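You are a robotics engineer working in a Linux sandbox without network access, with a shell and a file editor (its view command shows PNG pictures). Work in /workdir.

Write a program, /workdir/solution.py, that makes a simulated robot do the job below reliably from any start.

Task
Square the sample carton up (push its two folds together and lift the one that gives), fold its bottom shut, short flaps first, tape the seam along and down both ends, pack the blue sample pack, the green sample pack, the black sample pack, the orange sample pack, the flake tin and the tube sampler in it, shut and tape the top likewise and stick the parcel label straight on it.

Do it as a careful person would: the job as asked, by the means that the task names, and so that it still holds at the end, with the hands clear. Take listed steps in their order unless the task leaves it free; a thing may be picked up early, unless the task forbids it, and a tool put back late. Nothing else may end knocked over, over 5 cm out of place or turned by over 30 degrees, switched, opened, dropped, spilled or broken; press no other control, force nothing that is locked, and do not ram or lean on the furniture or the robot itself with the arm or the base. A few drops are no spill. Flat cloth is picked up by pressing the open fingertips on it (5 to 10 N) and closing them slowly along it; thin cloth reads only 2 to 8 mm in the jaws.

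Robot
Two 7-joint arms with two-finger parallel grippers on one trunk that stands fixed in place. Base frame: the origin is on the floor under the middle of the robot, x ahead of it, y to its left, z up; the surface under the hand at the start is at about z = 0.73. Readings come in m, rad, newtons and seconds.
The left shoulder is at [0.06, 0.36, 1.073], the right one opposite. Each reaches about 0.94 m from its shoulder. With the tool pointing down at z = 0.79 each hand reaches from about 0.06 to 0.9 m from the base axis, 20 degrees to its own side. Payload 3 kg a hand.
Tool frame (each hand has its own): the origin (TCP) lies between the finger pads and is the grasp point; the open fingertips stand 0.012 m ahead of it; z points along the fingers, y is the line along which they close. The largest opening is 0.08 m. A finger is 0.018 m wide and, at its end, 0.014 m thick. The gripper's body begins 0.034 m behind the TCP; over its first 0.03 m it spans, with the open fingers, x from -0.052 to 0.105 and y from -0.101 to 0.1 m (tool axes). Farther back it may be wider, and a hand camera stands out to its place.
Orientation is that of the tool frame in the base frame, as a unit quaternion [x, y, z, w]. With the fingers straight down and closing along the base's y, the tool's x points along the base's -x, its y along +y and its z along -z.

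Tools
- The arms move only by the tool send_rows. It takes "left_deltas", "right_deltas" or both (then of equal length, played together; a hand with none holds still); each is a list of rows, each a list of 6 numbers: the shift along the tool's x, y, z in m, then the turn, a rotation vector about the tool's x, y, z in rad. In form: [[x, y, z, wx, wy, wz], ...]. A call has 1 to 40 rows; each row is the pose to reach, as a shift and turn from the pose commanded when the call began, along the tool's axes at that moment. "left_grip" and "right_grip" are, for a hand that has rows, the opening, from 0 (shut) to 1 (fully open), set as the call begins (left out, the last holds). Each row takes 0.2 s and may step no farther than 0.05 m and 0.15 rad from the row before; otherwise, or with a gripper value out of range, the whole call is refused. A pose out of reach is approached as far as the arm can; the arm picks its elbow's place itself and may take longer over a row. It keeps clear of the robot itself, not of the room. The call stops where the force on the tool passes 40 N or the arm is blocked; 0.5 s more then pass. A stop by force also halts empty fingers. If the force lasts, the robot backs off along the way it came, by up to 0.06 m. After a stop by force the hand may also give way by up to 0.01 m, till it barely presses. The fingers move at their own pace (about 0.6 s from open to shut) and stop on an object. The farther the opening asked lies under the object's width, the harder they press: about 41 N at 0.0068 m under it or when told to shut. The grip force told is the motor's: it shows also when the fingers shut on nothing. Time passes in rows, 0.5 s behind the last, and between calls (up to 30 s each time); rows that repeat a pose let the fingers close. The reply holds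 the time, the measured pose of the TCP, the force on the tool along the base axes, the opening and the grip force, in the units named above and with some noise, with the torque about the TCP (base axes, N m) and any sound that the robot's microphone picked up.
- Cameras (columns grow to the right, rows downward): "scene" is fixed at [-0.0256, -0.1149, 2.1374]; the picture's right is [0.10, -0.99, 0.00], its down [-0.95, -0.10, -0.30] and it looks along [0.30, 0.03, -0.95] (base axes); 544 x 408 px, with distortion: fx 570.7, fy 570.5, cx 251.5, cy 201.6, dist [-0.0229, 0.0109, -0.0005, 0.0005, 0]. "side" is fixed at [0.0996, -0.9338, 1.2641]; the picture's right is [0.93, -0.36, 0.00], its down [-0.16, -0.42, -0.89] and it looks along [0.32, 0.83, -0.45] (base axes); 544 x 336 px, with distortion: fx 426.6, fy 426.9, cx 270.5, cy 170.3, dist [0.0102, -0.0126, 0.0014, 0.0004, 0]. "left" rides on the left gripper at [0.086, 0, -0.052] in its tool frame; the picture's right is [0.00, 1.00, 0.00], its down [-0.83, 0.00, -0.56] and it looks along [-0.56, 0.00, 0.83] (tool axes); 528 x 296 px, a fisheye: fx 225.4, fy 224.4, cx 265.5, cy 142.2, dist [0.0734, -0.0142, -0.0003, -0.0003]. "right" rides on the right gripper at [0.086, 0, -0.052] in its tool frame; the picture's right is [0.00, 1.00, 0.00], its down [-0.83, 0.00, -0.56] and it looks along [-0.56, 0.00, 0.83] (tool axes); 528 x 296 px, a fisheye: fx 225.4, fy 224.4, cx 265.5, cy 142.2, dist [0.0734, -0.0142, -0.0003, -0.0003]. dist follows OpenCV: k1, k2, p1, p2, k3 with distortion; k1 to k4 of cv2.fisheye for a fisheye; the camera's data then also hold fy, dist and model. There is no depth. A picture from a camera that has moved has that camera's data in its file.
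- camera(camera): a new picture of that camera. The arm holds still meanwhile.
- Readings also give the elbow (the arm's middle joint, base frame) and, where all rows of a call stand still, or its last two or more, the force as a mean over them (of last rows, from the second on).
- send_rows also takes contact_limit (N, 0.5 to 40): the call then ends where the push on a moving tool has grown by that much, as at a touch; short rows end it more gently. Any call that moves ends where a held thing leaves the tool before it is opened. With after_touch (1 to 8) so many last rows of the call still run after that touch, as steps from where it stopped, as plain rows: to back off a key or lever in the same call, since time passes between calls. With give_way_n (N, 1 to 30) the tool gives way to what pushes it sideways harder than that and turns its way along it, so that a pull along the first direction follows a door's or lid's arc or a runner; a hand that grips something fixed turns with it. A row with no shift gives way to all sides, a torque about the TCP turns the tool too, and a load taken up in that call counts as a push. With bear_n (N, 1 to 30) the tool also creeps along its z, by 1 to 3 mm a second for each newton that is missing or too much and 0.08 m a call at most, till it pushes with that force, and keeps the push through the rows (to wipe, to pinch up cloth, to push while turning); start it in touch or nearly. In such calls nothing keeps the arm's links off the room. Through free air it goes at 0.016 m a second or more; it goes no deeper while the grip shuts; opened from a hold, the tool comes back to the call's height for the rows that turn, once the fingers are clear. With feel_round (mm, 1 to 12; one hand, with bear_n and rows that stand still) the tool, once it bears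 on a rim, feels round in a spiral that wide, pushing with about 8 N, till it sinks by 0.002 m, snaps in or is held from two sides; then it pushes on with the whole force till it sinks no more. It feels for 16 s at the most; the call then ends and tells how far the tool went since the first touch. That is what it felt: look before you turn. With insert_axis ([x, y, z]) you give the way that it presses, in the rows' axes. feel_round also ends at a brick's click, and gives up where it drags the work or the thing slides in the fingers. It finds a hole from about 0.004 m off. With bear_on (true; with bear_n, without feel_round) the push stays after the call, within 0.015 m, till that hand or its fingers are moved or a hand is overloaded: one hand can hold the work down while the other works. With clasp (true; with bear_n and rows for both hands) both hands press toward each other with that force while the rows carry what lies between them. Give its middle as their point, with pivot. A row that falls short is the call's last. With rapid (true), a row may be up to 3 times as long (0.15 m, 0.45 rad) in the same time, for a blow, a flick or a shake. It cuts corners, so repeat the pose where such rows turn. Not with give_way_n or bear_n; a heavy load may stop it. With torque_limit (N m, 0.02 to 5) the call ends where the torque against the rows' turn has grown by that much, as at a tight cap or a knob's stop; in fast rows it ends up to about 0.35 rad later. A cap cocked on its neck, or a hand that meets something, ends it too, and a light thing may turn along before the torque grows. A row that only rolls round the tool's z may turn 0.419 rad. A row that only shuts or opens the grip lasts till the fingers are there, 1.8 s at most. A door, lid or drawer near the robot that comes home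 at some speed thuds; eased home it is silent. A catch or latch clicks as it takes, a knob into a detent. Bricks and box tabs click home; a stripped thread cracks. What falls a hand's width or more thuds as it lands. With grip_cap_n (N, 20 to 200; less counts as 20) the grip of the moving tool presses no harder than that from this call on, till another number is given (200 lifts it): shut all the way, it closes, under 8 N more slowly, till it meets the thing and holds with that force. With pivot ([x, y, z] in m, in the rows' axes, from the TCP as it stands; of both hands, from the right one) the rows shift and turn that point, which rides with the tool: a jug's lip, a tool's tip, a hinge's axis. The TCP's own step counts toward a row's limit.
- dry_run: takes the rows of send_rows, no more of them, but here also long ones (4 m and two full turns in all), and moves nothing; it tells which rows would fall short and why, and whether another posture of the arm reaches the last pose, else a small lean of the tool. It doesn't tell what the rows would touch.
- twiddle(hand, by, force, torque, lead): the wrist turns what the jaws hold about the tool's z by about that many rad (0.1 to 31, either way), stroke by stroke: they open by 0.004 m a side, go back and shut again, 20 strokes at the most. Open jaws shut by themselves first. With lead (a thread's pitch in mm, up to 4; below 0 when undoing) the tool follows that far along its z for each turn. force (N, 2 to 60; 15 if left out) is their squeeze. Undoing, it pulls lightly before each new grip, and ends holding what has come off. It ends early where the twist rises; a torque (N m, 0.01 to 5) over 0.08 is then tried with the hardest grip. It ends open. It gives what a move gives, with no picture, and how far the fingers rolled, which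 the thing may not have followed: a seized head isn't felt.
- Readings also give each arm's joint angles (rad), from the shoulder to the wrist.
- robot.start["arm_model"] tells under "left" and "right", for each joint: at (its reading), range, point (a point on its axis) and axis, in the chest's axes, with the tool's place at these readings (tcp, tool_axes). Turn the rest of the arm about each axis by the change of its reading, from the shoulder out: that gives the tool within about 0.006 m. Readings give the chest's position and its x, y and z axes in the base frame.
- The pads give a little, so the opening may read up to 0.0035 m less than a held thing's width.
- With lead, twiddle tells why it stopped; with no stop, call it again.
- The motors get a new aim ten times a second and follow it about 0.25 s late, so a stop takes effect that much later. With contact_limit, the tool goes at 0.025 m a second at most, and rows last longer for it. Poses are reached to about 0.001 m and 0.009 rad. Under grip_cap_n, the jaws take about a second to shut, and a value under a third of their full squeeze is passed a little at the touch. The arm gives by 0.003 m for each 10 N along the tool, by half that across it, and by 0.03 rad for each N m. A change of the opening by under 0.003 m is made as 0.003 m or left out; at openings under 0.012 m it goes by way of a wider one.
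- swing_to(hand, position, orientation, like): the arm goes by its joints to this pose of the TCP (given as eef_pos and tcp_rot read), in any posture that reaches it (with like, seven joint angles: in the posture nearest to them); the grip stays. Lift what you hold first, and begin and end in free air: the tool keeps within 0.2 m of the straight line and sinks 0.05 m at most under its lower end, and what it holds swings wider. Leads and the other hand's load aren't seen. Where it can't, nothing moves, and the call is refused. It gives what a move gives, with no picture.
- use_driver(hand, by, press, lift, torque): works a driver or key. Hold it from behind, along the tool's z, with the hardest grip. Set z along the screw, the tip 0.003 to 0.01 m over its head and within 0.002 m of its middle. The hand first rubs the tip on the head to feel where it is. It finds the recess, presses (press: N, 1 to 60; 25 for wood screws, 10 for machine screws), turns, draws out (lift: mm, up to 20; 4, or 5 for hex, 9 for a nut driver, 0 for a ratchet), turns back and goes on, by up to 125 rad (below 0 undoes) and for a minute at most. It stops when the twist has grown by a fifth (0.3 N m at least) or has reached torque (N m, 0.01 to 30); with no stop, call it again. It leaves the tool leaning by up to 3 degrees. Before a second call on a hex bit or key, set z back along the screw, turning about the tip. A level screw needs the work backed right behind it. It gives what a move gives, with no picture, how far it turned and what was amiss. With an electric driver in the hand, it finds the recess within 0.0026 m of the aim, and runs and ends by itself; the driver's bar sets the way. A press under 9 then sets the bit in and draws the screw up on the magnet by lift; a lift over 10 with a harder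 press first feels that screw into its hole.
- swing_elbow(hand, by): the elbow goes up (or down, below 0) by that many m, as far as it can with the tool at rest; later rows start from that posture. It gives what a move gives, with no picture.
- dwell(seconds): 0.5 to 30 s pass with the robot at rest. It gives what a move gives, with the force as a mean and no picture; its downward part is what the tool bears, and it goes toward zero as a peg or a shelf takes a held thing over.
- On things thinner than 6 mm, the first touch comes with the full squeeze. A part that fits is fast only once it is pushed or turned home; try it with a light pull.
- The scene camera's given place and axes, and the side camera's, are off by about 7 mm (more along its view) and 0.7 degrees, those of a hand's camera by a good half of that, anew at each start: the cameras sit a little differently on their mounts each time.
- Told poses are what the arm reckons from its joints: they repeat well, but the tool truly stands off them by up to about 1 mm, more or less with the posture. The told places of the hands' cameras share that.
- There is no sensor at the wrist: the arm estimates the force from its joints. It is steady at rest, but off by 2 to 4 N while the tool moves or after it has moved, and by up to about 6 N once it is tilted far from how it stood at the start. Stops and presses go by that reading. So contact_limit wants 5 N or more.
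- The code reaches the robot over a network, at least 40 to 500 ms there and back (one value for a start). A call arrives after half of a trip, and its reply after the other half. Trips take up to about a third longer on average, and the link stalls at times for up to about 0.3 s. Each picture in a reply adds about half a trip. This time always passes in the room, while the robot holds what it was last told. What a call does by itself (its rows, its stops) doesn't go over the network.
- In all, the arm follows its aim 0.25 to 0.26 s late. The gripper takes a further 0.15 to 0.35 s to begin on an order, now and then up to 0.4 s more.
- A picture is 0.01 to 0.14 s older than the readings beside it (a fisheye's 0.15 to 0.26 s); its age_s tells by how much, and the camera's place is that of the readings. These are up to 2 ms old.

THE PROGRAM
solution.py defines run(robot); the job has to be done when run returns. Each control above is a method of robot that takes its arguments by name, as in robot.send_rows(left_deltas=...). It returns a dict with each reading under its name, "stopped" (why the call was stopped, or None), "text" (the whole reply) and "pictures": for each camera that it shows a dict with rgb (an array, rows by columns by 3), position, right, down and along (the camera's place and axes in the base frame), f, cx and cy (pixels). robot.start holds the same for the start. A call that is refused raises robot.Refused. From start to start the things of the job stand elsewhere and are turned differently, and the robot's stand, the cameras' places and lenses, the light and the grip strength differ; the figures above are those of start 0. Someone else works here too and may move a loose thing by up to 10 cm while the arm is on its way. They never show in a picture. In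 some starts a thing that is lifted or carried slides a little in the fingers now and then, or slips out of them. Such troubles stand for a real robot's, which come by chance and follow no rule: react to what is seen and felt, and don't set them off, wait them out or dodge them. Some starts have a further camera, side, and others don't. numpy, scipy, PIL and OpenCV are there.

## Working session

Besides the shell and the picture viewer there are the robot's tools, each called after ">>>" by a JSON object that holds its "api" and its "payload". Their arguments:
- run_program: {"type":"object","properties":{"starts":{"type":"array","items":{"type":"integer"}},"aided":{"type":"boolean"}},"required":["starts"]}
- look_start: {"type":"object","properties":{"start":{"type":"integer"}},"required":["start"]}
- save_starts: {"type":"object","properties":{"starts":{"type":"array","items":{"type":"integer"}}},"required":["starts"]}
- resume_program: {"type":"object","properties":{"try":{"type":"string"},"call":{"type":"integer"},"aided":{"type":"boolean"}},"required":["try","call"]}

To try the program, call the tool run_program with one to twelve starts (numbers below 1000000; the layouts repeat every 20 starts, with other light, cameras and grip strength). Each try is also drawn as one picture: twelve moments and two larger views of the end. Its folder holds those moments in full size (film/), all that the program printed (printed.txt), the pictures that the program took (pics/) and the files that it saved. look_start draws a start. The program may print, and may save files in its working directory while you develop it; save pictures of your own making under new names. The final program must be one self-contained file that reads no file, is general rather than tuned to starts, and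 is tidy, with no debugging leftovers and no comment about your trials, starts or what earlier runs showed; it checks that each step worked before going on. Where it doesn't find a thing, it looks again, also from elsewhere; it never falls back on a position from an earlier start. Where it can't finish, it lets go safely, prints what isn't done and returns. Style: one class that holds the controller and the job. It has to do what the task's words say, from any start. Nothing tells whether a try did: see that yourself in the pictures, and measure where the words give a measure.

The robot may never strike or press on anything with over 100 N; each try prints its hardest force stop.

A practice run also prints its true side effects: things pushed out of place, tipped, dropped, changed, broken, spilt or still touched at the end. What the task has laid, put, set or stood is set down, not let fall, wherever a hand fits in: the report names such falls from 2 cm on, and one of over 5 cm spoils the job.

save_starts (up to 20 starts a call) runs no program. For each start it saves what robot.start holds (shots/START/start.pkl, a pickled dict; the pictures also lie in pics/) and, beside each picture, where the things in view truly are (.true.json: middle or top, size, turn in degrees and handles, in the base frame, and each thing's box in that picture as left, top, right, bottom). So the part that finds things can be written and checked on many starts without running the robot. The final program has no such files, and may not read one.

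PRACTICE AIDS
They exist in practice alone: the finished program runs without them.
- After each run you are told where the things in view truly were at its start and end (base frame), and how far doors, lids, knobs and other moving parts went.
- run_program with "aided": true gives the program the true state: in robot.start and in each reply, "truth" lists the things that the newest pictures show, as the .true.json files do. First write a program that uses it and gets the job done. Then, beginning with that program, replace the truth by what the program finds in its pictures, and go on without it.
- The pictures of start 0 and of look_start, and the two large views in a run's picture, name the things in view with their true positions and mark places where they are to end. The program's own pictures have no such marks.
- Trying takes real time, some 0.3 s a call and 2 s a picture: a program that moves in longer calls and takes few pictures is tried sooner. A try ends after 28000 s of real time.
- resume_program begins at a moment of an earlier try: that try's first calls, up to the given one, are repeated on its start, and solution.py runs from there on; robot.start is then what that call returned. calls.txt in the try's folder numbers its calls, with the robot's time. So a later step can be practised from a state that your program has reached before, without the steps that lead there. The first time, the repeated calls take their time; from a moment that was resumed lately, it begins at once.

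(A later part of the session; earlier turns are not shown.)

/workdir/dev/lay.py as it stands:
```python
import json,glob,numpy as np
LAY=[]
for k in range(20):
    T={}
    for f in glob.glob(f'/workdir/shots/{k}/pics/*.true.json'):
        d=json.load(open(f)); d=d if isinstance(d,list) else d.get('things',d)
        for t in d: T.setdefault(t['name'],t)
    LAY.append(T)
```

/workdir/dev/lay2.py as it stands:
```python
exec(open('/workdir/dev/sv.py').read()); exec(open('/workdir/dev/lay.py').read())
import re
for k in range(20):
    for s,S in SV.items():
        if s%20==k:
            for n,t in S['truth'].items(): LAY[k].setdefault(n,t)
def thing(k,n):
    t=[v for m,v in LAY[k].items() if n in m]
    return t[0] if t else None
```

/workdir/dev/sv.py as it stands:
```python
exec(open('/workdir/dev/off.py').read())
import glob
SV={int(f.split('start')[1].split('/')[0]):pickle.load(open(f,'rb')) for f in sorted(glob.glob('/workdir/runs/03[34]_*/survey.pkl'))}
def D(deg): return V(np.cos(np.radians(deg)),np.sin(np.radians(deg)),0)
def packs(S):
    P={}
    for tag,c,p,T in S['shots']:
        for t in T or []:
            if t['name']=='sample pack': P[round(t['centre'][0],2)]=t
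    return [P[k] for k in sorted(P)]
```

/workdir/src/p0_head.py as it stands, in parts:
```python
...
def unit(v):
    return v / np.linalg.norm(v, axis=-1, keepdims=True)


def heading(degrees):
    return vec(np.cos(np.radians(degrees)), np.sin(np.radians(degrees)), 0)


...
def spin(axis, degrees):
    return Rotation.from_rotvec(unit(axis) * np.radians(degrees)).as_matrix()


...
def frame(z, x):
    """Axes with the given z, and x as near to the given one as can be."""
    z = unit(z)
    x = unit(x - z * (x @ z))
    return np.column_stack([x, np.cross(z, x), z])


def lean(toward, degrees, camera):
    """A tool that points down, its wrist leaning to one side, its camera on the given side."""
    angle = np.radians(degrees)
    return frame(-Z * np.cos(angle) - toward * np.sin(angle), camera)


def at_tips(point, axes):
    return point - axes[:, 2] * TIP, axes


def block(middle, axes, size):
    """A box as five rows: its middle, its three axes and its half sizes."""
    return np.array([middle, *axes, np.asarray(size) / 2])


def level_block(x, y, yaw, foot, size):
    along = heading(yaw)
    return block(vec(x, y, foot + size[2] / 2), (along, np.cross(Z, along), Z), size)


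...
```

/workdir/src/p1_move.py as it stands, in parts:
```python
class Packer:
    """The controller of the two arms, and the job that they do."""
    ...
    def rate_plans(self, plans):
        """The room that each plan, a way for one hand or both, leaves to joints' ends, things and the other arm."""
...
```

```bash
cd /workdir/dev; cat > pl.py <<'E'
import pickle,numpy as np,time,os
_g={}; exec(open('/workdir/dev/lay2.py').read(),_g); LAY,thing,SV=_g['LAY'],_g['thing'],_g['SV']
parts=[f for f in sorted(os.listdir('/workdir/src')) if f.endswith('.py')]
exec(compile(''.join(open('/workdir/src/'+f).read() for f in parts),'src','exec'))
np.set_printoptions(precision=3,suppress=True,linewidth=220)
class FakeRobot:
    def __init__(s,k): s.start=pickle.load(open(f'/workdir/shots/{k}/start.pkl','rb'))
def fake(k):
    f=Packer(FakeRobot(k)); r=vec(*LAY[k]['sample carton']['centre'][:2],0.73)
    if k==4: r=vec(0.437,0,0.73)
    b=thing(k,'board') or dict(centre=r+vec(-0.01,0.255,0),yaw=-90); bc=vec(*b['centre'][:2],0.73)
    l=thing(k,'leaflet') or dict(centre=vec(bc[0]+0.305,r[1],0),yaw=-90); d=heading(l['yaw']+90); up=unit(d*0.135+Z*0.265)
    f.things['leaflet']=block(vec(*l['centre'][:2],0.8625)-d*0.029,(heading(l['yaw']),np.cross(up,heading(l['yaw'])),up),(0.42,0.004,0.297))[None]
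    f.things['goods']=level_block(*bc[:2],b['yaw'],0.73,(0.22,0.33,0.038))[None]
    g=thing(k,'gun') or dict(handles=[r+vec(-0.085,-0.36,0)],yaw=0); h=vec(*g['handles'][0][:2],0.756); ex=heading(g['yaw']); ey=np.cross(Z,ex)
    f.things['gun']=np.array([level_block(*(h+ex*0.13+ey*0.026)[:2],g['yaw']+a,0.73,(0.102,0.06,0.055)) for a in(0,60,120)]+[level_block(*(h+ex*0.09)[:2],g['yaw'],0.73,(0.3,0.04,0.045))])
    t=thing(k,'label'); f.things['feeder']=level_block(t['centre'][0]+0.02,t['centre'][1],0,0.73,(0.14,0.12,0.075))[None]
    return f,bc,h
def fm(r): return ' '.join('   .' if v<-1.5 else '%4.1f'%v for v in r)
E
cat > st5.py <<'E'
exec(open('/workdir/dev/pl.py').read())
import sys
def beside(rim,out,points,tw=0): return [at_tips(rim+out*s+Z*z,lean(out,t,spin(Z,tw)@out)) for s,z,t in points]
def gunpose(rol,f,pitch):
    G=spin(np.cross(Z,f),pitch)@np.column_stack([f,Z,np.cross(f,Z)]); return rol+G@(vec(0.044,0,-0.002)-vec(0.234,-0.033,0)),G@frame(-Z,-X)
PT=[(0.145,-0.06,89),(0.131,0.01,85),(-0.04,0.013,55),(-0.135,-0.06,42),(-0.131,-0.06,51)]
PS=[0,15,25,35,45,55,65,75,90,105]
for k in map(int,sys.argv[1:]):
    f,bc,h=fake(k); gun=f.things['gun']
    for dx,dy in((-0.075,-0.27),(-0.03,-0.27),(0.02,-0.27),(-0.03,-0.33)):
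        W=vec(bc[0]+dx,bc[1]+dy,0); print(k,W,'gun y',round(h[1],2)); print(' '*12,' '.join('%4d'%p for p in PS))
        rows={}
        for z in(0.9115,0.834):
            o=W+Z*z; f.things['gun']=gun
            for nm,off,half,ln,dz in(('long',90,0.08,30,0.005),('short',0,0.115,15,-0.02)):
                pts=[(half-0.025,0.11,20),(half+0.05,-0.01,20),(half+0.09,0.035,0),(half-0.04,dz,ln)]
                for sg in(1,-1):
                    rows.setdefault(nm+'%+d'%sg,[]).append(f.rate_plans([{'left':beside(o,heading(p+off)*sg,pts),'right':beside(o,-heading(p+off)*sg,pts)} for p in PS])[0])
            del f.things['gun']
            rows.setdefault('stroke',[]).append(f.rate_plans([{'right':[gunpose(o+heading(p)*s+Z*dz,heading(p),pt) for s,dz,pt in PT]} for p in PS])[0])
        for n,r in rows.items(): print('  %-10s'%n,fm(r[0]),' | ',fm(r[1]))
E
time python3 st5.py 5 9
```

```text
5 [ 0.304 -0.059  0.   ] gun y -0.43
                0   15   25   35   45   55   65   75   90  105
  long+1        .  0.2    .    .    .  0.2  0.5  0.8  0.7  1.0  |     .  0.2  0.2  0.1  0.1  0.5  0.7  0.8  1.0  1.0
  long-1        .    . -0.7  0.1  0.6  0.7  0.9  0.6  0.1    .  |     . -0.9 -0.3  0.4  0.7  0.9  0.8  0.6  0.1    .
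  short+1       .    .    .    .    .    .    .    .    .    .  |     .    .    .    .    .    .    .    .    .    .
  short-1     1.0  1.0  0.9  0.8  0.5  0.0    .    .    .    .  |   1.0  1.0  1.0  0.9  0.6  0.3    .    .    .    .
  stroke        .    .    .    .    .  0.5  1.0  1.0  1.0  1.0  |     .    .    .    .    .  0.6  1.0  1.0  1.0  1.0
5 [ 0.349 -0.059  0.   ] gun y -0.43
                0   15   25   35   45   55   65   75   90  105
  long+1      0.2  0.5  0.3  0.2  0.2  0.3  0.6  0.9  0.5  1.0  |   0.2  0.6  0.5  0.3  0.5  0.4  0.6  0.9  1.0  1.0
  long-1        . -1.4 -0.7  0.0  0.5  0.8  0.9  0.7  0.2    .  |     . -1.0 -0.4  0.3  0.9  1.0  1.0  0.7  0.3    .
  short+1     0.1    .    .    .    .    .    .    .  0.1  0.2  |   0.1    .    .    .    .    .    .    .    .  0.3
  short-1     1.0  1.0  1.0  0.9  0.6 -0.1    .    .    . -1.1  |   0.8  1.0  1.0  1.0  0.7    .    .    .    . -0.3
  stroke        .    .    .    .  0.3  0.9  1.0  1.0  1.0  1.0  |     .    .    .    .  0.5  1.0  1.0  1.0  1.0  1.0
5 [ 0.399 -0.059  0.   ] gun y -0.43
                0   15   25   35   45   55   65   75   90  105
  long+1      0.7  0.9  0.7  0.6  0.5  0.6  0.8  1.0  1.0  1.0  |   0.7  0.9  0.8  0.6  0.7  0.6  0.8  0.7  0.4  0.5
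  long-1        .    . -0.9 -0.1  0.2  0.7  0.9  0.9  0.4    .  |     .    . -0.6  0.1  0.8  1.0  1.0  0.7  0.4  0.1
  short+1     0.2    .    .    .    .    .    .    .  0.6  0.6  |  -0.4    .    .  0.1    .    .    .    .  0.6  0.6
  short-1     0.5  0.7  1.0  1.0  0.5 -0.2 -0.6    .    .    .  |  -0.4 -0.4 -0.1  0.1    .    .    .    .    .    .
  stroke        .    .    .  0.2  0.8  1.0  1.0  1.0  1.0  1.0  |     .    .    .  0.4  0.4  0.3  0.5  1.0  1.0  0.4
5 [ 0.349 -0.119  0.   ] gun y -0.43
                0   15   25   35   45   55   65   75   90  105
  long+1        .  0.6  0.8  0.7  0.8  1.0  1.0  1.0  1.0  1.0  |     .  0.5  0.8  0.8  0.8  1.0  1.0  1.0  1.0  0.1
  long-1        . -1.3 -0.5 -0.1  0.4  0.7  0.5  0.1    .    .  |     . -1.0 -0.3  0.5  0.9  0.7  0.5  0.1    .    .
  short+1       .    .    .    .    .    .    .    .    .  0.5  |     .    .    .    .    .    .    .    .    .  0.5
  short-1     1.0  1.0  1.0  1.0  0.3 -0.2    .    .    .    .  |   0.9  1.0  0.2  0.1    .    .    .    .    .    .
  stroke        .    .    .    .  0.5  1.0  1.0  1.0  1.0  1.0  |     .    .    .    .  0.6  1.0  1.0  1.0  1.0  1.0
9 [0.573 0.034 0.   ] gun y -0.3
                0   15   25   35   45   55   65   75   90  105
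  long+1      1.0  1.0  1.0  1.0  1.0  1.0  1.0  1.0    .    .  |   1.0  1.0  1.0  1.0  1.0  1.0  1.0  0.9    .    .
  long-1        .    .    .    .    .    .    .    .  1.0  1.0  |     .    . -1.3    .    .    .    .    .  0.9  1.0
  short+1       .  1.0  1.0  1.0  1.0  1.0  1.0  1.0  1.0  1.0  |     .  0.8  1.0  1.0  1.0  1.0  1.0  1.0  1.0  1.0
  short-1       .    .    .    .    .    .    .    .    .    .  |     .    .    .    .    .    .    .    .    .    .
  stroke      0.9  1.0    .    .    .    .    .    .    .    .  |   1.0  0.8    .    .    .    .    .    .    .    .
9 [0.618 0.034 0.   ] gun y -0.3
                0   15   25   35   45   55   65   75   90  105
  long+1      1.0  1.0  1.0  1.0  1.0  1.0  0.5    .    .    .  |   1.0  1.0  1.0  1.0  1.0  1.0  0.2    .    .    .
  long-1        .    .    .    .    .    .    .    .    .  0.5  |     .    .    .    .    .    .    .    .    .  0.2
  short+1       .    .    .  1.0  1.0  1.0  1.0  1.0  1.0  1.0  |     .    .    .  1.0  1.0  1.0  1.0  1.0  1.0  1.0
  short-1       .    .    .    .    .    .    .    .    .    .  |     .    .    .    .    .    .    .    .    .    .
  stroke      1.0    .    .    .    .    .    .    .    .    .  |   1.0    .    .    .    .    .    .    .    .    .
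9 [0.668 0.034 0.   ] gun y -0.3
                0   15   25   35   45   55   65   75   90  105
  long+1      1.0  1.0  1.0  1.0  1.0    .    .    .    .    .  |   1.0  1.0  1.0  1.0  0.8    .    .    .    .    .
  long-1        .    .    .    .    .    .    .    .    .    .  |     .    .    .    .    .    .    .    .    .    .
  short+1       .    .    .    .  1.0  1.0  1.0  1.0  1.0  1.0  |     .    .    .    .  0.8  1.0  1.0  1.0  1.0  1.0
  short-1       .    .    .    .    .    .    .    .    .    .  |     .    .    .    .    .    .    .    .    .    .
  stroke      0.1    .    .    .    .    .    .    .    .    .  |     .    .    .    .    .    .    .    .    .    .
9 [ 0.618 -0.026  0.   ] gun y -0.3
                0   15   25   35   45   55   65   75   90  105
  long+1      1.0  1.0  1.0  1.0  1.0  1.0  1.0    .    .    .  |   1.0  1.0  1.0  1.0  1.0  1.0  1.0    .    .    .
  long-1        .    .    .    .    .    .    .    .    .    .  |     .    .    .    .    .    .    .    .    .    .
  short+1       .    .    .  1.0  1.0  1.0  1.0  1.0  1.0  1.0  |     .    .    .  0.7  1.0  1.0  1.0  1.0  1.0  1.0
  short-1       .    .    .    .    .    .    .    .    .    .  |     .    .    .    .    .    .    .    .    .    .
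  stroke      0.9  0.5    .    .    .    .    .    .    .    .  |   1.0 -0.2    .    .    .    .    .    .    .    .
real	0m8.599s
user	0m8.541s
sys	0m0.140s
```

```bash
cd /workdir/dev; cat > st6.py <<'E'
exec(open('/workdir/dev/pl.py').read())
import sys
def roll_way(foot,out,half,depth,sense,height,side,steps):
    way=[]
    for t in steps:
        tilt=np.radians(35*np.clip((90-t)/70,-1,1)); up=spin(out,sense*t)@Z
        low=max(height*up[2],(height-0.1815)*up[2])+depth*np.sin(np.radians(t))
        z=low+0.015*min(t,180-t,15)/15
        z=max(z,np.interp(t,[0,60,120,180],[0,0.19,0.19,0]))
        ax=frame(-side*out*np.cos(tilt)-up*np.sin(tilt),-up); edge=0.009*np.sign(tilt)
        way.append((foot+Z*z+side*out*half+up*edge-ax@vec(-edge,0,TIP),ax))
    return way
PS=[0,15,25,35,45,55,65,75,90,105]
for k in map(int,sys.argv[1:]):
    f,bc,h=fake(k)
    for dx,dy in((-0.075,-0.27),(-0.03,-0.27),(0.02,-0.27)):
        W=vec(bc[0]+dx,bc[1]+dy,0.73); print(k,W,'gun y',round(h[1],2)); print(' '*12,' '.join('%4d'%p for p in PS))
        for nm,off,half,depth in(('n',90,0.0833,0.118),('e',0,0.118,0.083)):
          for sense in (1,-1):
            print('  %-10s'%(nm+str(sense)),*[fm(f.rate_plans([{hand:roll_way(W,heading(p+off),half,depth,sense,hh,sd,range(0,181,20)) for hand,sd in(('left',1),('right',-1))} for p in PS])[0])+'  | ' for hh in(0.13,0.11)])
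E
time python3 st6.py 5 0 7 9
```

```text
5 [ 0.304 -0.059  0.73 ] gun y -0.43
                0   15   25   35   45   55   65   75   90  105
  n1            .    .    .    .    .  0.1  0.3  0.1  0.1  0.1  |     .    .    .    .    .  0.1  0.4  0.3  0.2  0.3  | 
  n-1           .    .    .    .    .    .    .    .    .    .  |     .    .    .    .    .    .    .    .    .    .  | 
  e1          0.1    .    .    .    .    .    .    .    .    .  |   0.2    .    .    .    .    .    .    .    .    .  | 
  e-1           .    .    .    .    .    .    .    .    .    .  |     .    .    .    .    .    .    .    .    .    .  | 
5 [ 0.349 -0.059  0.73 ] gun y -0.43
                0   15   25   35   45   55   65   75   90  105
  n1          0.2    .    .    .    .    .  0.3  0.1    .    .  |   0.2    .    .    .    .    .  0.4  0.3  0.1  0.1  | 
  n-1           .    .    .    .    .    .    .    .    .    .  |     .    .    .    .    .    .    .    .    .    .  | 
  e1            .    .    .    .    .    .    .    .  0.2    .  |     .    .    .    .    .    .    .    .  0.2    .  | 
  e-1           .    .    .    .    .    .    .    .    .    .  |     .    .    .    .    .    .    .    .    .    .  | 
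5 [ 0.399 -0.059  0.73 ] gun y -0.43
                0   15   25   35   45   55   65   75   90  105
  n1          0.6  0.3    .    .    .    . -0.5 -1.0    .    .  |   0.6  0.2    .    .    .    . -0.5 -1.0    .    .  | 
  n-1           .    .    .    .    .    .    .    .    .    .  |     .    .    .    .    .    .    .    .    .    .  | 
  e1            .    .    .    .    .    .    .    .  0.6  0.3  |     .    .    .    .    .    .    .    .  0.6  0.3  | 
  e-1           .    .    .    .    .    .    .    .    .    .  |     .    .    .    .    .    .    .    .    .    .  | 
0 [ 0.309 -0.026  0.73 ] gun y -0.38
                0   15   25   35   45   55   65   75   90  105
  n1            .    .    .    .    .    .    .  0.3  0.2  0.2  |     .    .    .    .    .    .    .  0.4  0.3  0.4  | 
  n-1           .    .    .    .    .    .    .    .    .    .  |     .    .    .    .    .    .    .    .    .    .  | 
  e1          0.3    .    .    .    .    .    .    .    .    .  |   0.5    .    .    .    .    .    .    .    .    .  | 
  e-1           .    .    .    .    .    .    .    .    .    .  |     .    .    .    .    .    .    .    .    .    .  | 
0 [ 0.354 -0.026  0.73 ] gun y -0.38
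                0   15   25   35   45   55   65   75   90  105
  n1          0.3    .    .    .    .    .  0.1  0.3  0.1  0.1  |   0.3    .    .    .    .    .  0.1  0.4  0.3  0.2  | 
  n-1           .    .    .    .    .    .    .    .    .    .  |     .    .    .    .    .    .    .    .    .    .  | 
  e1            .    .    .    .    .    .    .    .  0.2    .  |     .    .    .    .    .    .    .    .  0.2    .  | 
  e-1           .    .    .    .    .    .    .    .    .    .  |     .    .    .    .    .    .    .    .    .    .  | 
0 [ 0.404 -0.026  0.73 ] gun y -0.38
                0   15   25   35   45   55   65   75   90  105
  n1          0.7  0.4    .    .    .    .  0.1 -0.6    .    .  |   0.7  0.4    .    .    .    .  0.1 -0.6    .    .  | 
  n-1           .    .    .    .    .    .    .    .    .    .  |     .    .    .    .    .    .    .    .    .    .  | 
  e1            .    .    .    .    .    .    .    .  0.7  0.2  |     .    .    .    .    .    .    .    .  0.7  0.2  | 
  e-1           .    .    .    .    .    .    .    .    .    .  |     .    .    .    .    .    .    .    .    .    .  | 
7 [0.37  0.085 0.73 ] gun y -0.25
                0   15   25   35   45   55   65   75   90  105
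  n1          0.4    .    .    .    .    .    .    .    .    .  |   0.3    .    .    .    .    .    .    .    .    .  | 
  n-1           .    .    .    .    .    .    .    .    .    .  |     .    .    .    .    .    .    .    .    .    .  | 
  e1            .    .  0.3    .    .    .    .    .  0.4    .  |     .  0.2  0.4    .    .    .    .    .  0.4    .  | 
  e-1           .    .    .    .    .    .    .    .    .    .  |     .    .    .    .    .    .    .    .    .    .  | 
7 [0.415 0.085 0.73 ] gun y -0.25
                0   15   25   35   45   55   65   75   90  105
  n1          0.7  0.1    .    .    .    .    .    .    .    .  |   0.8  0.1    .    .    .    .    .    .    .    .  | 
  n-1           .    .    .    .    .    .    .    .    .    .  |     .    .    .    .    .    .    .    .    .    .  | 
  e1            .    . -0.3    .    .    .    .  0.4  0.7    .  |     . -0.8 -0.3    .    .    .    .  0.4  0.8    .  | 
  e-1           .    .    .    .    .    .    .    .    .    .  |     .    .    .    .    .    .    .    .    .    .  | 
7 [0.465 0.085 0.73 ] gun y -0.25
                0   15   25   35   45   55   65   75   90  105
  n1          0.7  0.7  0.3    .    .    .    .    .    .    .  |   1.0  0.6  0.3    .    .    .    .    .    .    .  | 
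  n-1           .    .    .    .    .    .    .    .    .    .  |     .    .    .    .    .    .    .    .    .    .  | 
  e1            .    . -1.2    .    .    .    .  0.7  0.7  0.5  |     .    . -1.4    .    .    .    .  0.7  1.0  0.5  | 
  e-1           .    .    .    .    .    .    .    .    .    .  |     .    .    .    .    .    .    .    .    .    .  | 
9 [0.573 0.034 0.73 ] gun y -0.3
                0   15   25   35   45   55   65   75   90  105
  n1          0.7  0.7  0.7    .    .    .    .    .    .    .  |   1.0  1.0  1.0    .    .    .    .    .    .    .  | 
  n-1           .    .    .    .    .    .    .    .    .    .  |     .    .    .    .    .    .    .    .    .    .  | 
  e1            .    .    .    .    .    .  0.7  0.7  0.7  0.7  |     .    .    .    .    .    .  0.7  1.0  1.0  1.0  | 
  e-1           .    .    .    .    .    .    .    .    .    .  |     .    .    .    .    .    .    .    .    .    .  | 
9 [0.618 0.034 0.73 ] gun y -0.3
                0   15   25   35   45   55   65   75   90  105
  n1          0.7  0.7  0.7    .    .    .    .    .    .    .  |   1.0  1.0  1.0    .    .    .    .    .    .    .  | 
  n-1           .    .    .    .    .    .    .    .    .    .  |     .    .    .    .    .    .    .    .    .    .  | 
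  e1            .    .    .    .    .    .  0.7  0.7  0.7  0.7  |     .    .    .    .    .    .  0.9  1.0  1.0  1.0  | 
  e-1           .    .    .    .    .    .    .    .    .    .  |     .    .    .    .    .    .    .    .    .    .  | 
9 [0.668 0.034 0.73 ] gun y -0.3
                0   15   25   35   45   55   65   75   90  105
  n1          0.7  0.7    .    .    .    .    .    .    .    .  |   1.0  1.0    .    .    .    .    .    .    .    .  | 
  n-1           .    .    .    .    .    .    .    .    .    .  |     .    .    .    .    .    .    .    .    .    .  | 
  e1            .    .    .    .    .    .    .  0.7  0.7  0.7  |     .    .    .    .    .    .    .  1.0  1.0  0.9  | 
  e-1           .    .    .    .    .    .    .    .    .    .  |     .    .    .    .    .    .    .    .    .    .  | 
real	0m24.113s
user	0m24.113s
sys	0m0.188s
```

```bash
cd /workdir/dev; cat > st7.py <<'E'
exec(open('/workdir/dev/pl.py').read())
import sys
def gunpose(rol,f,pitch):
    G=spin(np.cross(Z,f),pitch)@np.column_stack([f,Z,np.cross(f,Z)]); return rol+G@(vec(0.044,0,-0.002)-vec(0.234,-0.033,0)),G@frame(-Z,-X)
PS=[0,15,25,35,45,55,65,75,90,105]
def hold(o,e,s,dn,tw,tilt,cam):
    d=spin(Z,tw)@e
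    return at_tips(o+e*s+np.cross(Z,e)*dn,lean(d,tilt,d*cam))
for k,Ws in((5,[(0.399,-0.059),(0.36,-0.059)]),(7,[(0.40,0.07),(0.48,0.07)]),(9,[(0.573,0.034)])):
    f,bc,h=fake(k); del f.things['gun']
    for W in Ws:
        print(k,W); print(' '*22,' '.join('%4d'%p for p in PS))
        for nm,s,dn,tws,PT in(('A',-0.075,0,(180,135,45,0,-45,-135),[(0.145,-0.06,89),(0.131,0.01,85),(0.1,0.013,80)]),('B',0.07,0.03,(90,45,0),[(-0.04,0.013,55),(-0.135,-0.06,42),(-0.131,-0.06,51)])):
          for tw in tws:
           for tilt in((10,35) if nm=='A' else (25,)):
            r=[np.max([f.rate_plans([{'right':[gunpose(vec(*W,z)+heading(p)*a+Z*dz,heading(p),pt) for a,dz,pt in PT],'left':[hold(vec(*W,z),heading(p),s,dn,tw,tilt,cam)]*3} for p in PS])[0] for cam in(1,-1)],0) for z in(0.9115,0.834)]
            if np.max(r)>0.1: print('  %-20s'%(nm+str((tw,tilt))),fm(r[0]),' | ',fm(r[1]))
E
time python3 st7.py
```

```text
5 (0.399, -0.059)
                          0   15   25   35   45   55   65   75   90  105
  A(180, 10)            1.0  1.0  1.0  1.0  1.0  1.0  1.0  0.8 -0.7 -1.4  |   1.0  1.0  1.0  0.6  0.4  0.3  0.5  1.0  0.0 -1.0
  A(180, 35)            1.0  1.0  1.0  1.0  1.0  1.0  0.7 -0.3 -1.3    .  |   1.0  1.0  1.0  0.6  0.4  0.3  0.5 -0.1 -1.0    .
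  A(135, 10)            1.0  1.0  1.0  1.0  1.0  1.0  1.0  0.9  0.2 -0.9  |   1.0  1.0  1.0  0.6  0.4  0.3  0.5  1.0  0.7 -0.5
  A(135, 35)            1.0  1.0  1.0  1.0  1.0  1.0  1.0  0.8 -0.4    .  |   1.0  1.0  1.0  0.6  0.4  0.3  0.5  1.0  0.5 -0.7
  A(45, 10)             1.0  1.0  1.0  1.0  1.0  1.0  1.0  1.0  0.6 -0.3  |   1.0  1.0  1.0  0.6  0.4  0.3  0.5  1.0  0.8 -0.1
  A(45, 35)             1.0  1.0  1.0  1.0  1.0  1.0  1.0  1.0  1.0 -0.4  |   1.0  1.0  1.0  0.6  0.4  0.3  0.5 -0.0  0.9  1.0
  A(0, 10)              0.8  0.8  0.8  0.8  0.8  0.8  0.8  0.8  0.0 -0.5  |   0.8  0.8  0.8  0.6  0.4  0.3  0.5  0.8  0.2 -0.5
  A(-45, 10)            0.6  0.6  0.6  0.6  0.6  0.6  0.6  0.4 -0.4 -0.6  |   0.6  0.6  0.6  0.6  0.4  0.3  0.5  0.6  0.4 -0.1
  A(-135, 10)           1.0  1.0  1.0  1.0  1.0  1.0  0.9  0.4 -0.6    .  |   1.0  1.0  1.0  0.6  0.4  0.3  0.5  0.5 -0.1 -1.4
  A(-135, 35)           1.0  1.0  1.0  1.0  1.0  0.6 -0.3 -0.8    .    .  |   1.0  1.0  1.0  0.6  0.4  0.3  0.5 -0.2    .    .
  B(90, 25)               .    .    .  0.2  0.8  1.0  1.0  1.0  1.0  1.0  |     .    .    .  0.4  1.0  1.0  1.0  1.0  1.0  0.4
  B(45, 25)               .    .    .  0.2  0.8  1.0  1.0  1.0  0.9  1.0  |     .    .    .  0.4  1.0  1.0  1.0  1.0  1.0  0.4
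  B(0, 25)                .    .    .  0.2  0.8  1.0  1.0  1.0  1.0  1.0  |     .    .    .  0.4  1.0  1.0  1.0  1.0  1.0  0.4
5 (0.36, -0.059)
                          0   15   25   35   45   55   65   75   90  105
  A(180, 10)            1.0  1.0  1.0  1.0  1.0  1.0  1.0  0.8  0.1 -1.1  |   1.0  1.0  1.0  1.0  1.0  1.0  1.0  0.8  0.4 -0.4
  A(180, 35)            1.0  1.0  1.0  1.0  1.0  1.0  1.0  0.6 -0.5    .  |   1.0  1.0  1.0  1.0  1.0  1.0  1.0  0.7 -0.4 -1.2
  A(135, 10)            1.0  1.0  1.0  1.0  1.0  1.0  1.0  1.0  0.9  0.0  |   1.0  1.0  1.0  1.0  1.0  1.0  1.0  1.0  1.0  0.4
  A(135, 35)            1.0  1.0  1.0  1.0  1.0  1.0  1.0  1.0  0.2 -0.5  |   1.0  1.0  1.0  1.0  1.0  1.0  1.0  1.0  0.6 -0.6
  A(45, 10)             1.0  1.0  1.0  1.0  1.0  1.0  1.0  1.0  0.5 -0.5  |   1.0  1.0  1.0  1.0  1.0  1.0  1.0  1.0  0.5 -0.4
  A(45, 35)             1.0  1.0  1.0  1.0  1.0  1.0  1.0  1.0  1.0 -0.1  |   1.0  1.0  1.0  1.0  1.0  1.0  1.0  0.1  1.0  1.0
  A(0, 10)              0.8  0.8  0.8  0.8  0.8  0.8  0.8  0.8  0.1 -0.7  |   0.8  0.8  0.8  0.8  0.8  0.8  0.8  0.8  0.2 -0.7
  A(-45, 10)            0.6  0.6  0.6  0.6  0.6  0.6  0.6  0.5 -0.1 -0.6  |   0.6  0.6  0.6  0.6  0.6  0.6  0.6  0.6  0.3 -0.2
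  A(-135, 10)           1.0  1.0  1.0  1.0  1.0  1.0  0.6  0.3 -0.2 -1.4  |   1.0  1.0  1.0  1.0  1.0  1.0  0.7  0.3 -0.2 -0.8
  A(-135, 35)           1.0  1.0  1.0  1.0  1.0  1.0  0.4 -0.1 -1.5    .  |   1.0  1.0  1.0  1.0  1.0  1.0  1.0  0.4 -0.9    .
  B(90, 25)               .    .    .    .  0.4  1.0  1.0  1.0  1.0  1.0  |     .    .    .    .  0.6  1.0  1.0  1.0  1.0  1.0
  B(45, 25)               .    .    .    .  0.4  1.0  1.0  1.0  0.8  0.9  |     .    .    .    .  0.6  1.0  1.0  1.0  1.0  1.0
  B(0, 25)                .    .    .    .  0.4  1.0  1.0  1.0  1.0  1.0  |     .    .    .    .  0.6  1.0  1.0  1.0  1.0  1.0
7 (0.4, 0.07)
                          0   15   25   35   45   55   65   75   90  105
  A(180, 10)            0.8  1.0  1.0  1.0  1.0  1.0  0.8    .    .    .  |   0.9  1.0  1.0  1.0  1.0  0.9  0.3    .    .    .
  A(180, 35)            0.6  1.0  1.0  1.0  1.0  1.0 -0.5    .    .    .  |   1.0  1.0  1.0  1.0  1.0  0.9 -0.1    .    .    .
  A(135, 10)            0.6  0.8  1.0  1.0  1.0  1.0  0.8    .    .    .  |   0.6  0.9  1.0  1.0  1.0  0.9  0.3    .    .    .
  A(135, 35)            1.0  1.0  1.0  1.0  1.0  1.0  0.8    .    .    .  |   0.8  1.0  1.0  1.0  1.0  0.9  0.3    .    .    .
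  A(45, 10)             1.0  1.0  1.0  1.0  1.0  1.0  0.8    .    .    .  |   1.0  1.0  1.0  1.0  1.0  0.9  0.3    .    .    .
  A(45, 35)             1.0  1.0  1.0  1.0  1.0  1.0  0.8    .    .    .  |   1.0  1.0  1.0  1.0  1.0  0.9  0.3    .    .    .
  A(0, 10)              0.8  0.8  0.8  0.8  0.8  0.8  0.8    .    .    .  |   0.8  0.8  0.8  0.8  0.8  0.8  0.3    .    .    .
  A(-45, 10)            0.6  0.6  0.6  0.6  0.6  0.6  0.6    .    .    .  |   0.6  0.6  0.6  0.6  0.6  0.6  0.3    .    .    .
  A(-135, 10)           1.0  1.0  1.0  1.0  1.0  1.0  0.1    .    .    .  |   1.0  1.0  1.0  1.0  1.0  0.9  0.3    .    .    .
  A(-135, 35)           1.0  1.0  1.0  1.0  1.0  0.2 -1.2    .    .    .  |   1.0  1.0  1.0  1.0  1.0  0.5 -1.1    .    .    .
  B(90, 25)             0.2    .    .  0.3  0.8  0.8  0.6  0.8  0.6  0.5  |   0.3  0.1  0.2  0.6  1.0  1.0  1.0  1.0  1.0  0.8
  B(45, 25)             0.2    .    .  0.3  0.9  0.9  0.7  0.6  0.9  1.0  |   0.3  0.1  0.2  0.6  1.0  1.0  1.0  1.0  1.0  1.0
  B(0, 25)              0.2    .    .  0.3  0.9  1.0  1.0  1.0  0.6  0.4  |   0.3  0.1  0.2  0.6  1.0  1.0  1.0  1.0  0.9  1.0
7 (0.48, 0.07)
                          0   15   25   35   45   55   65   75   90  105
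  A(180, 10)            1.0  1.0  1.0  0.9  0.4    .    .    .    .    .  |   0.7  0.4  0.1 -0.3    .    .    .    .    .    .
  A(180, 35)            1.0  1.0  1.0  0.9  0.4    .    .    .    .    .  |   0.7  0.4  0.1 -0.3    .    .    .    .    .    .
  A(135, 10)            1.0  1.0  1.0  0.9  0.4    .    .    .    .    .  |   0.7  0.4  0.1 -0.3    .    .    .    .    .    .
  A(135, 35)            1.0  1.0  1.0  0.9  0.4    .    .    .    .    .  |   0.7  0.4  0.1 -0.3    .    .    .    .    .    .
  A(45, 10)             1.0  1.0  1.0  0.9  0.4    .    .    .    .    .  |   0.7  0.4  0.1 -0.3    .    .    .    .    .    .
  A(45, 35)             1.0  1.0  1.0  0.9  0.4    .    .    .    .    .  |   0.7  0.4  0.1 -0.3    .    .    .    .    .    .
  A(0, 10)              0.8  0.8  0.8  0.8  0.4    .    .    .    .    .  |   0.7  0.4  0.1 -0.3    .    .    .    .    .    .
  A(-45, 10)            0.6  0.6  0.6  0.6  0.4    .    .    .    .    .  |   0.6  0.4  0.1 -0.3    .    .    .    .    .    .
  A(-135, 10)           1.0  1.0  1.0  0.9  0.4    .    .    .    .    .  |   0.7  0.4  0.1 -0.3    .    .    .    .    .    .
  A(-135, 35)           1.0  1.0  1.0  0.9 -0.1    .    .    .    .    .  |   0.7  0.4  0.1 -0.3    .    .    .    .    .    .
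  B(90, 25)             0.5  0.4  0.6  1.0  1.0  1.0  0.9  1.0  1.0    .  |   0.7  0.7  0.9  1.0  1.0  1.0  1.0  1.0  0.6    .
  B(45, 25)             0.5  0.4  0.6  1.0  1.0  1.0  1.0  1.0  1.0    .  |   0.7  0.7  0.9  1.0  1.0  1.0  1.0  1.0  0.6    .
  B(0, 25)              0.5  0.4  0.6  1.0  1.0  1.0  1.0  1.0  1.0    .  |   0.7  0.7  0.9  1.0  1.0  1.0  1.0  1.0  0.6    .
9 (0.573, 0.034)
                          0   15   25   35   45   55   65   75   90  105
  A(180, 10)            1.0  1.0    .    .    .    .    .    .    .    .  |   1.0  0.8    .    .    .    .    .    .    .    .
  A(180, 35)            1.0  1.0    .    .    .    .    .    .    .    .  |   1.0  0.8    .    .    .    .    .    .    .    .
  A(135, 10)            1.0  1.0    .    .    .    .    .    .    .    .  |   1.0  0.8    .    .    .    .    .    .    .    .
  A(135, 35)            1.0  1.0    .    .    .    .    .    .    .    .  |   1.0  0.8    .    .    .    .    .    .    .    .
  A(45, 10)             1.0  1.0    .    .    .    .    .    .    .    .  |   1.0  0.8    .    .    .    .    .    .    .    .
  A(45, 35)             1.0  1.0    .    .    .    .    .    .    .    .  |   1.0  0.8    .    .    .    .    .    .    .    .
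  A(0, 10)              0.8  0.8    .    .    .    .    .    .    .    .  |   0.8  0.8    .    .    .    .    .    .    .    .
  A(-45, 10)            0.6  0.6    .    .    .    .    .    .    .    .  |   0.6  0.6    .    .    .    .    .    .    .    .
  A(-135, 10)           1.0  1.0    .    .    .    .    .    .    .    .  |   1.0  0.8    .    .    .    .    .    .    .    .
  A(-135, 35)           1.0  1.0    .    .    .    .    .    .    .    .  |   1.0  0.8    .    .    .    .    .    .    .    .
  B(90, 25)             0.9  1.0  1.0  1.0  1.0  1.0  1.0  1.0    .    .  |   1.0  1.0  1.0  1.0  1.0  1.0  1.0  1.0    .    .
  B(45, 25)             0.9  1.0  1.0  1.0  1.0  1.0  1.0  1.0    .    .  |   1.0  1.0  1.0  1.0  1.0  1.0  1.0  1.0    .    .
  B(0, 25)              0.9  1.0  1.0  1.0  1.0  1.0  1.0  1.0    .    .  |   1.0  1.0  1.0  1.0  1.0  1.0  1.0  1.0    .    .
real	0m26.404s
user	0m26.370s
sys	0m0.092s
```

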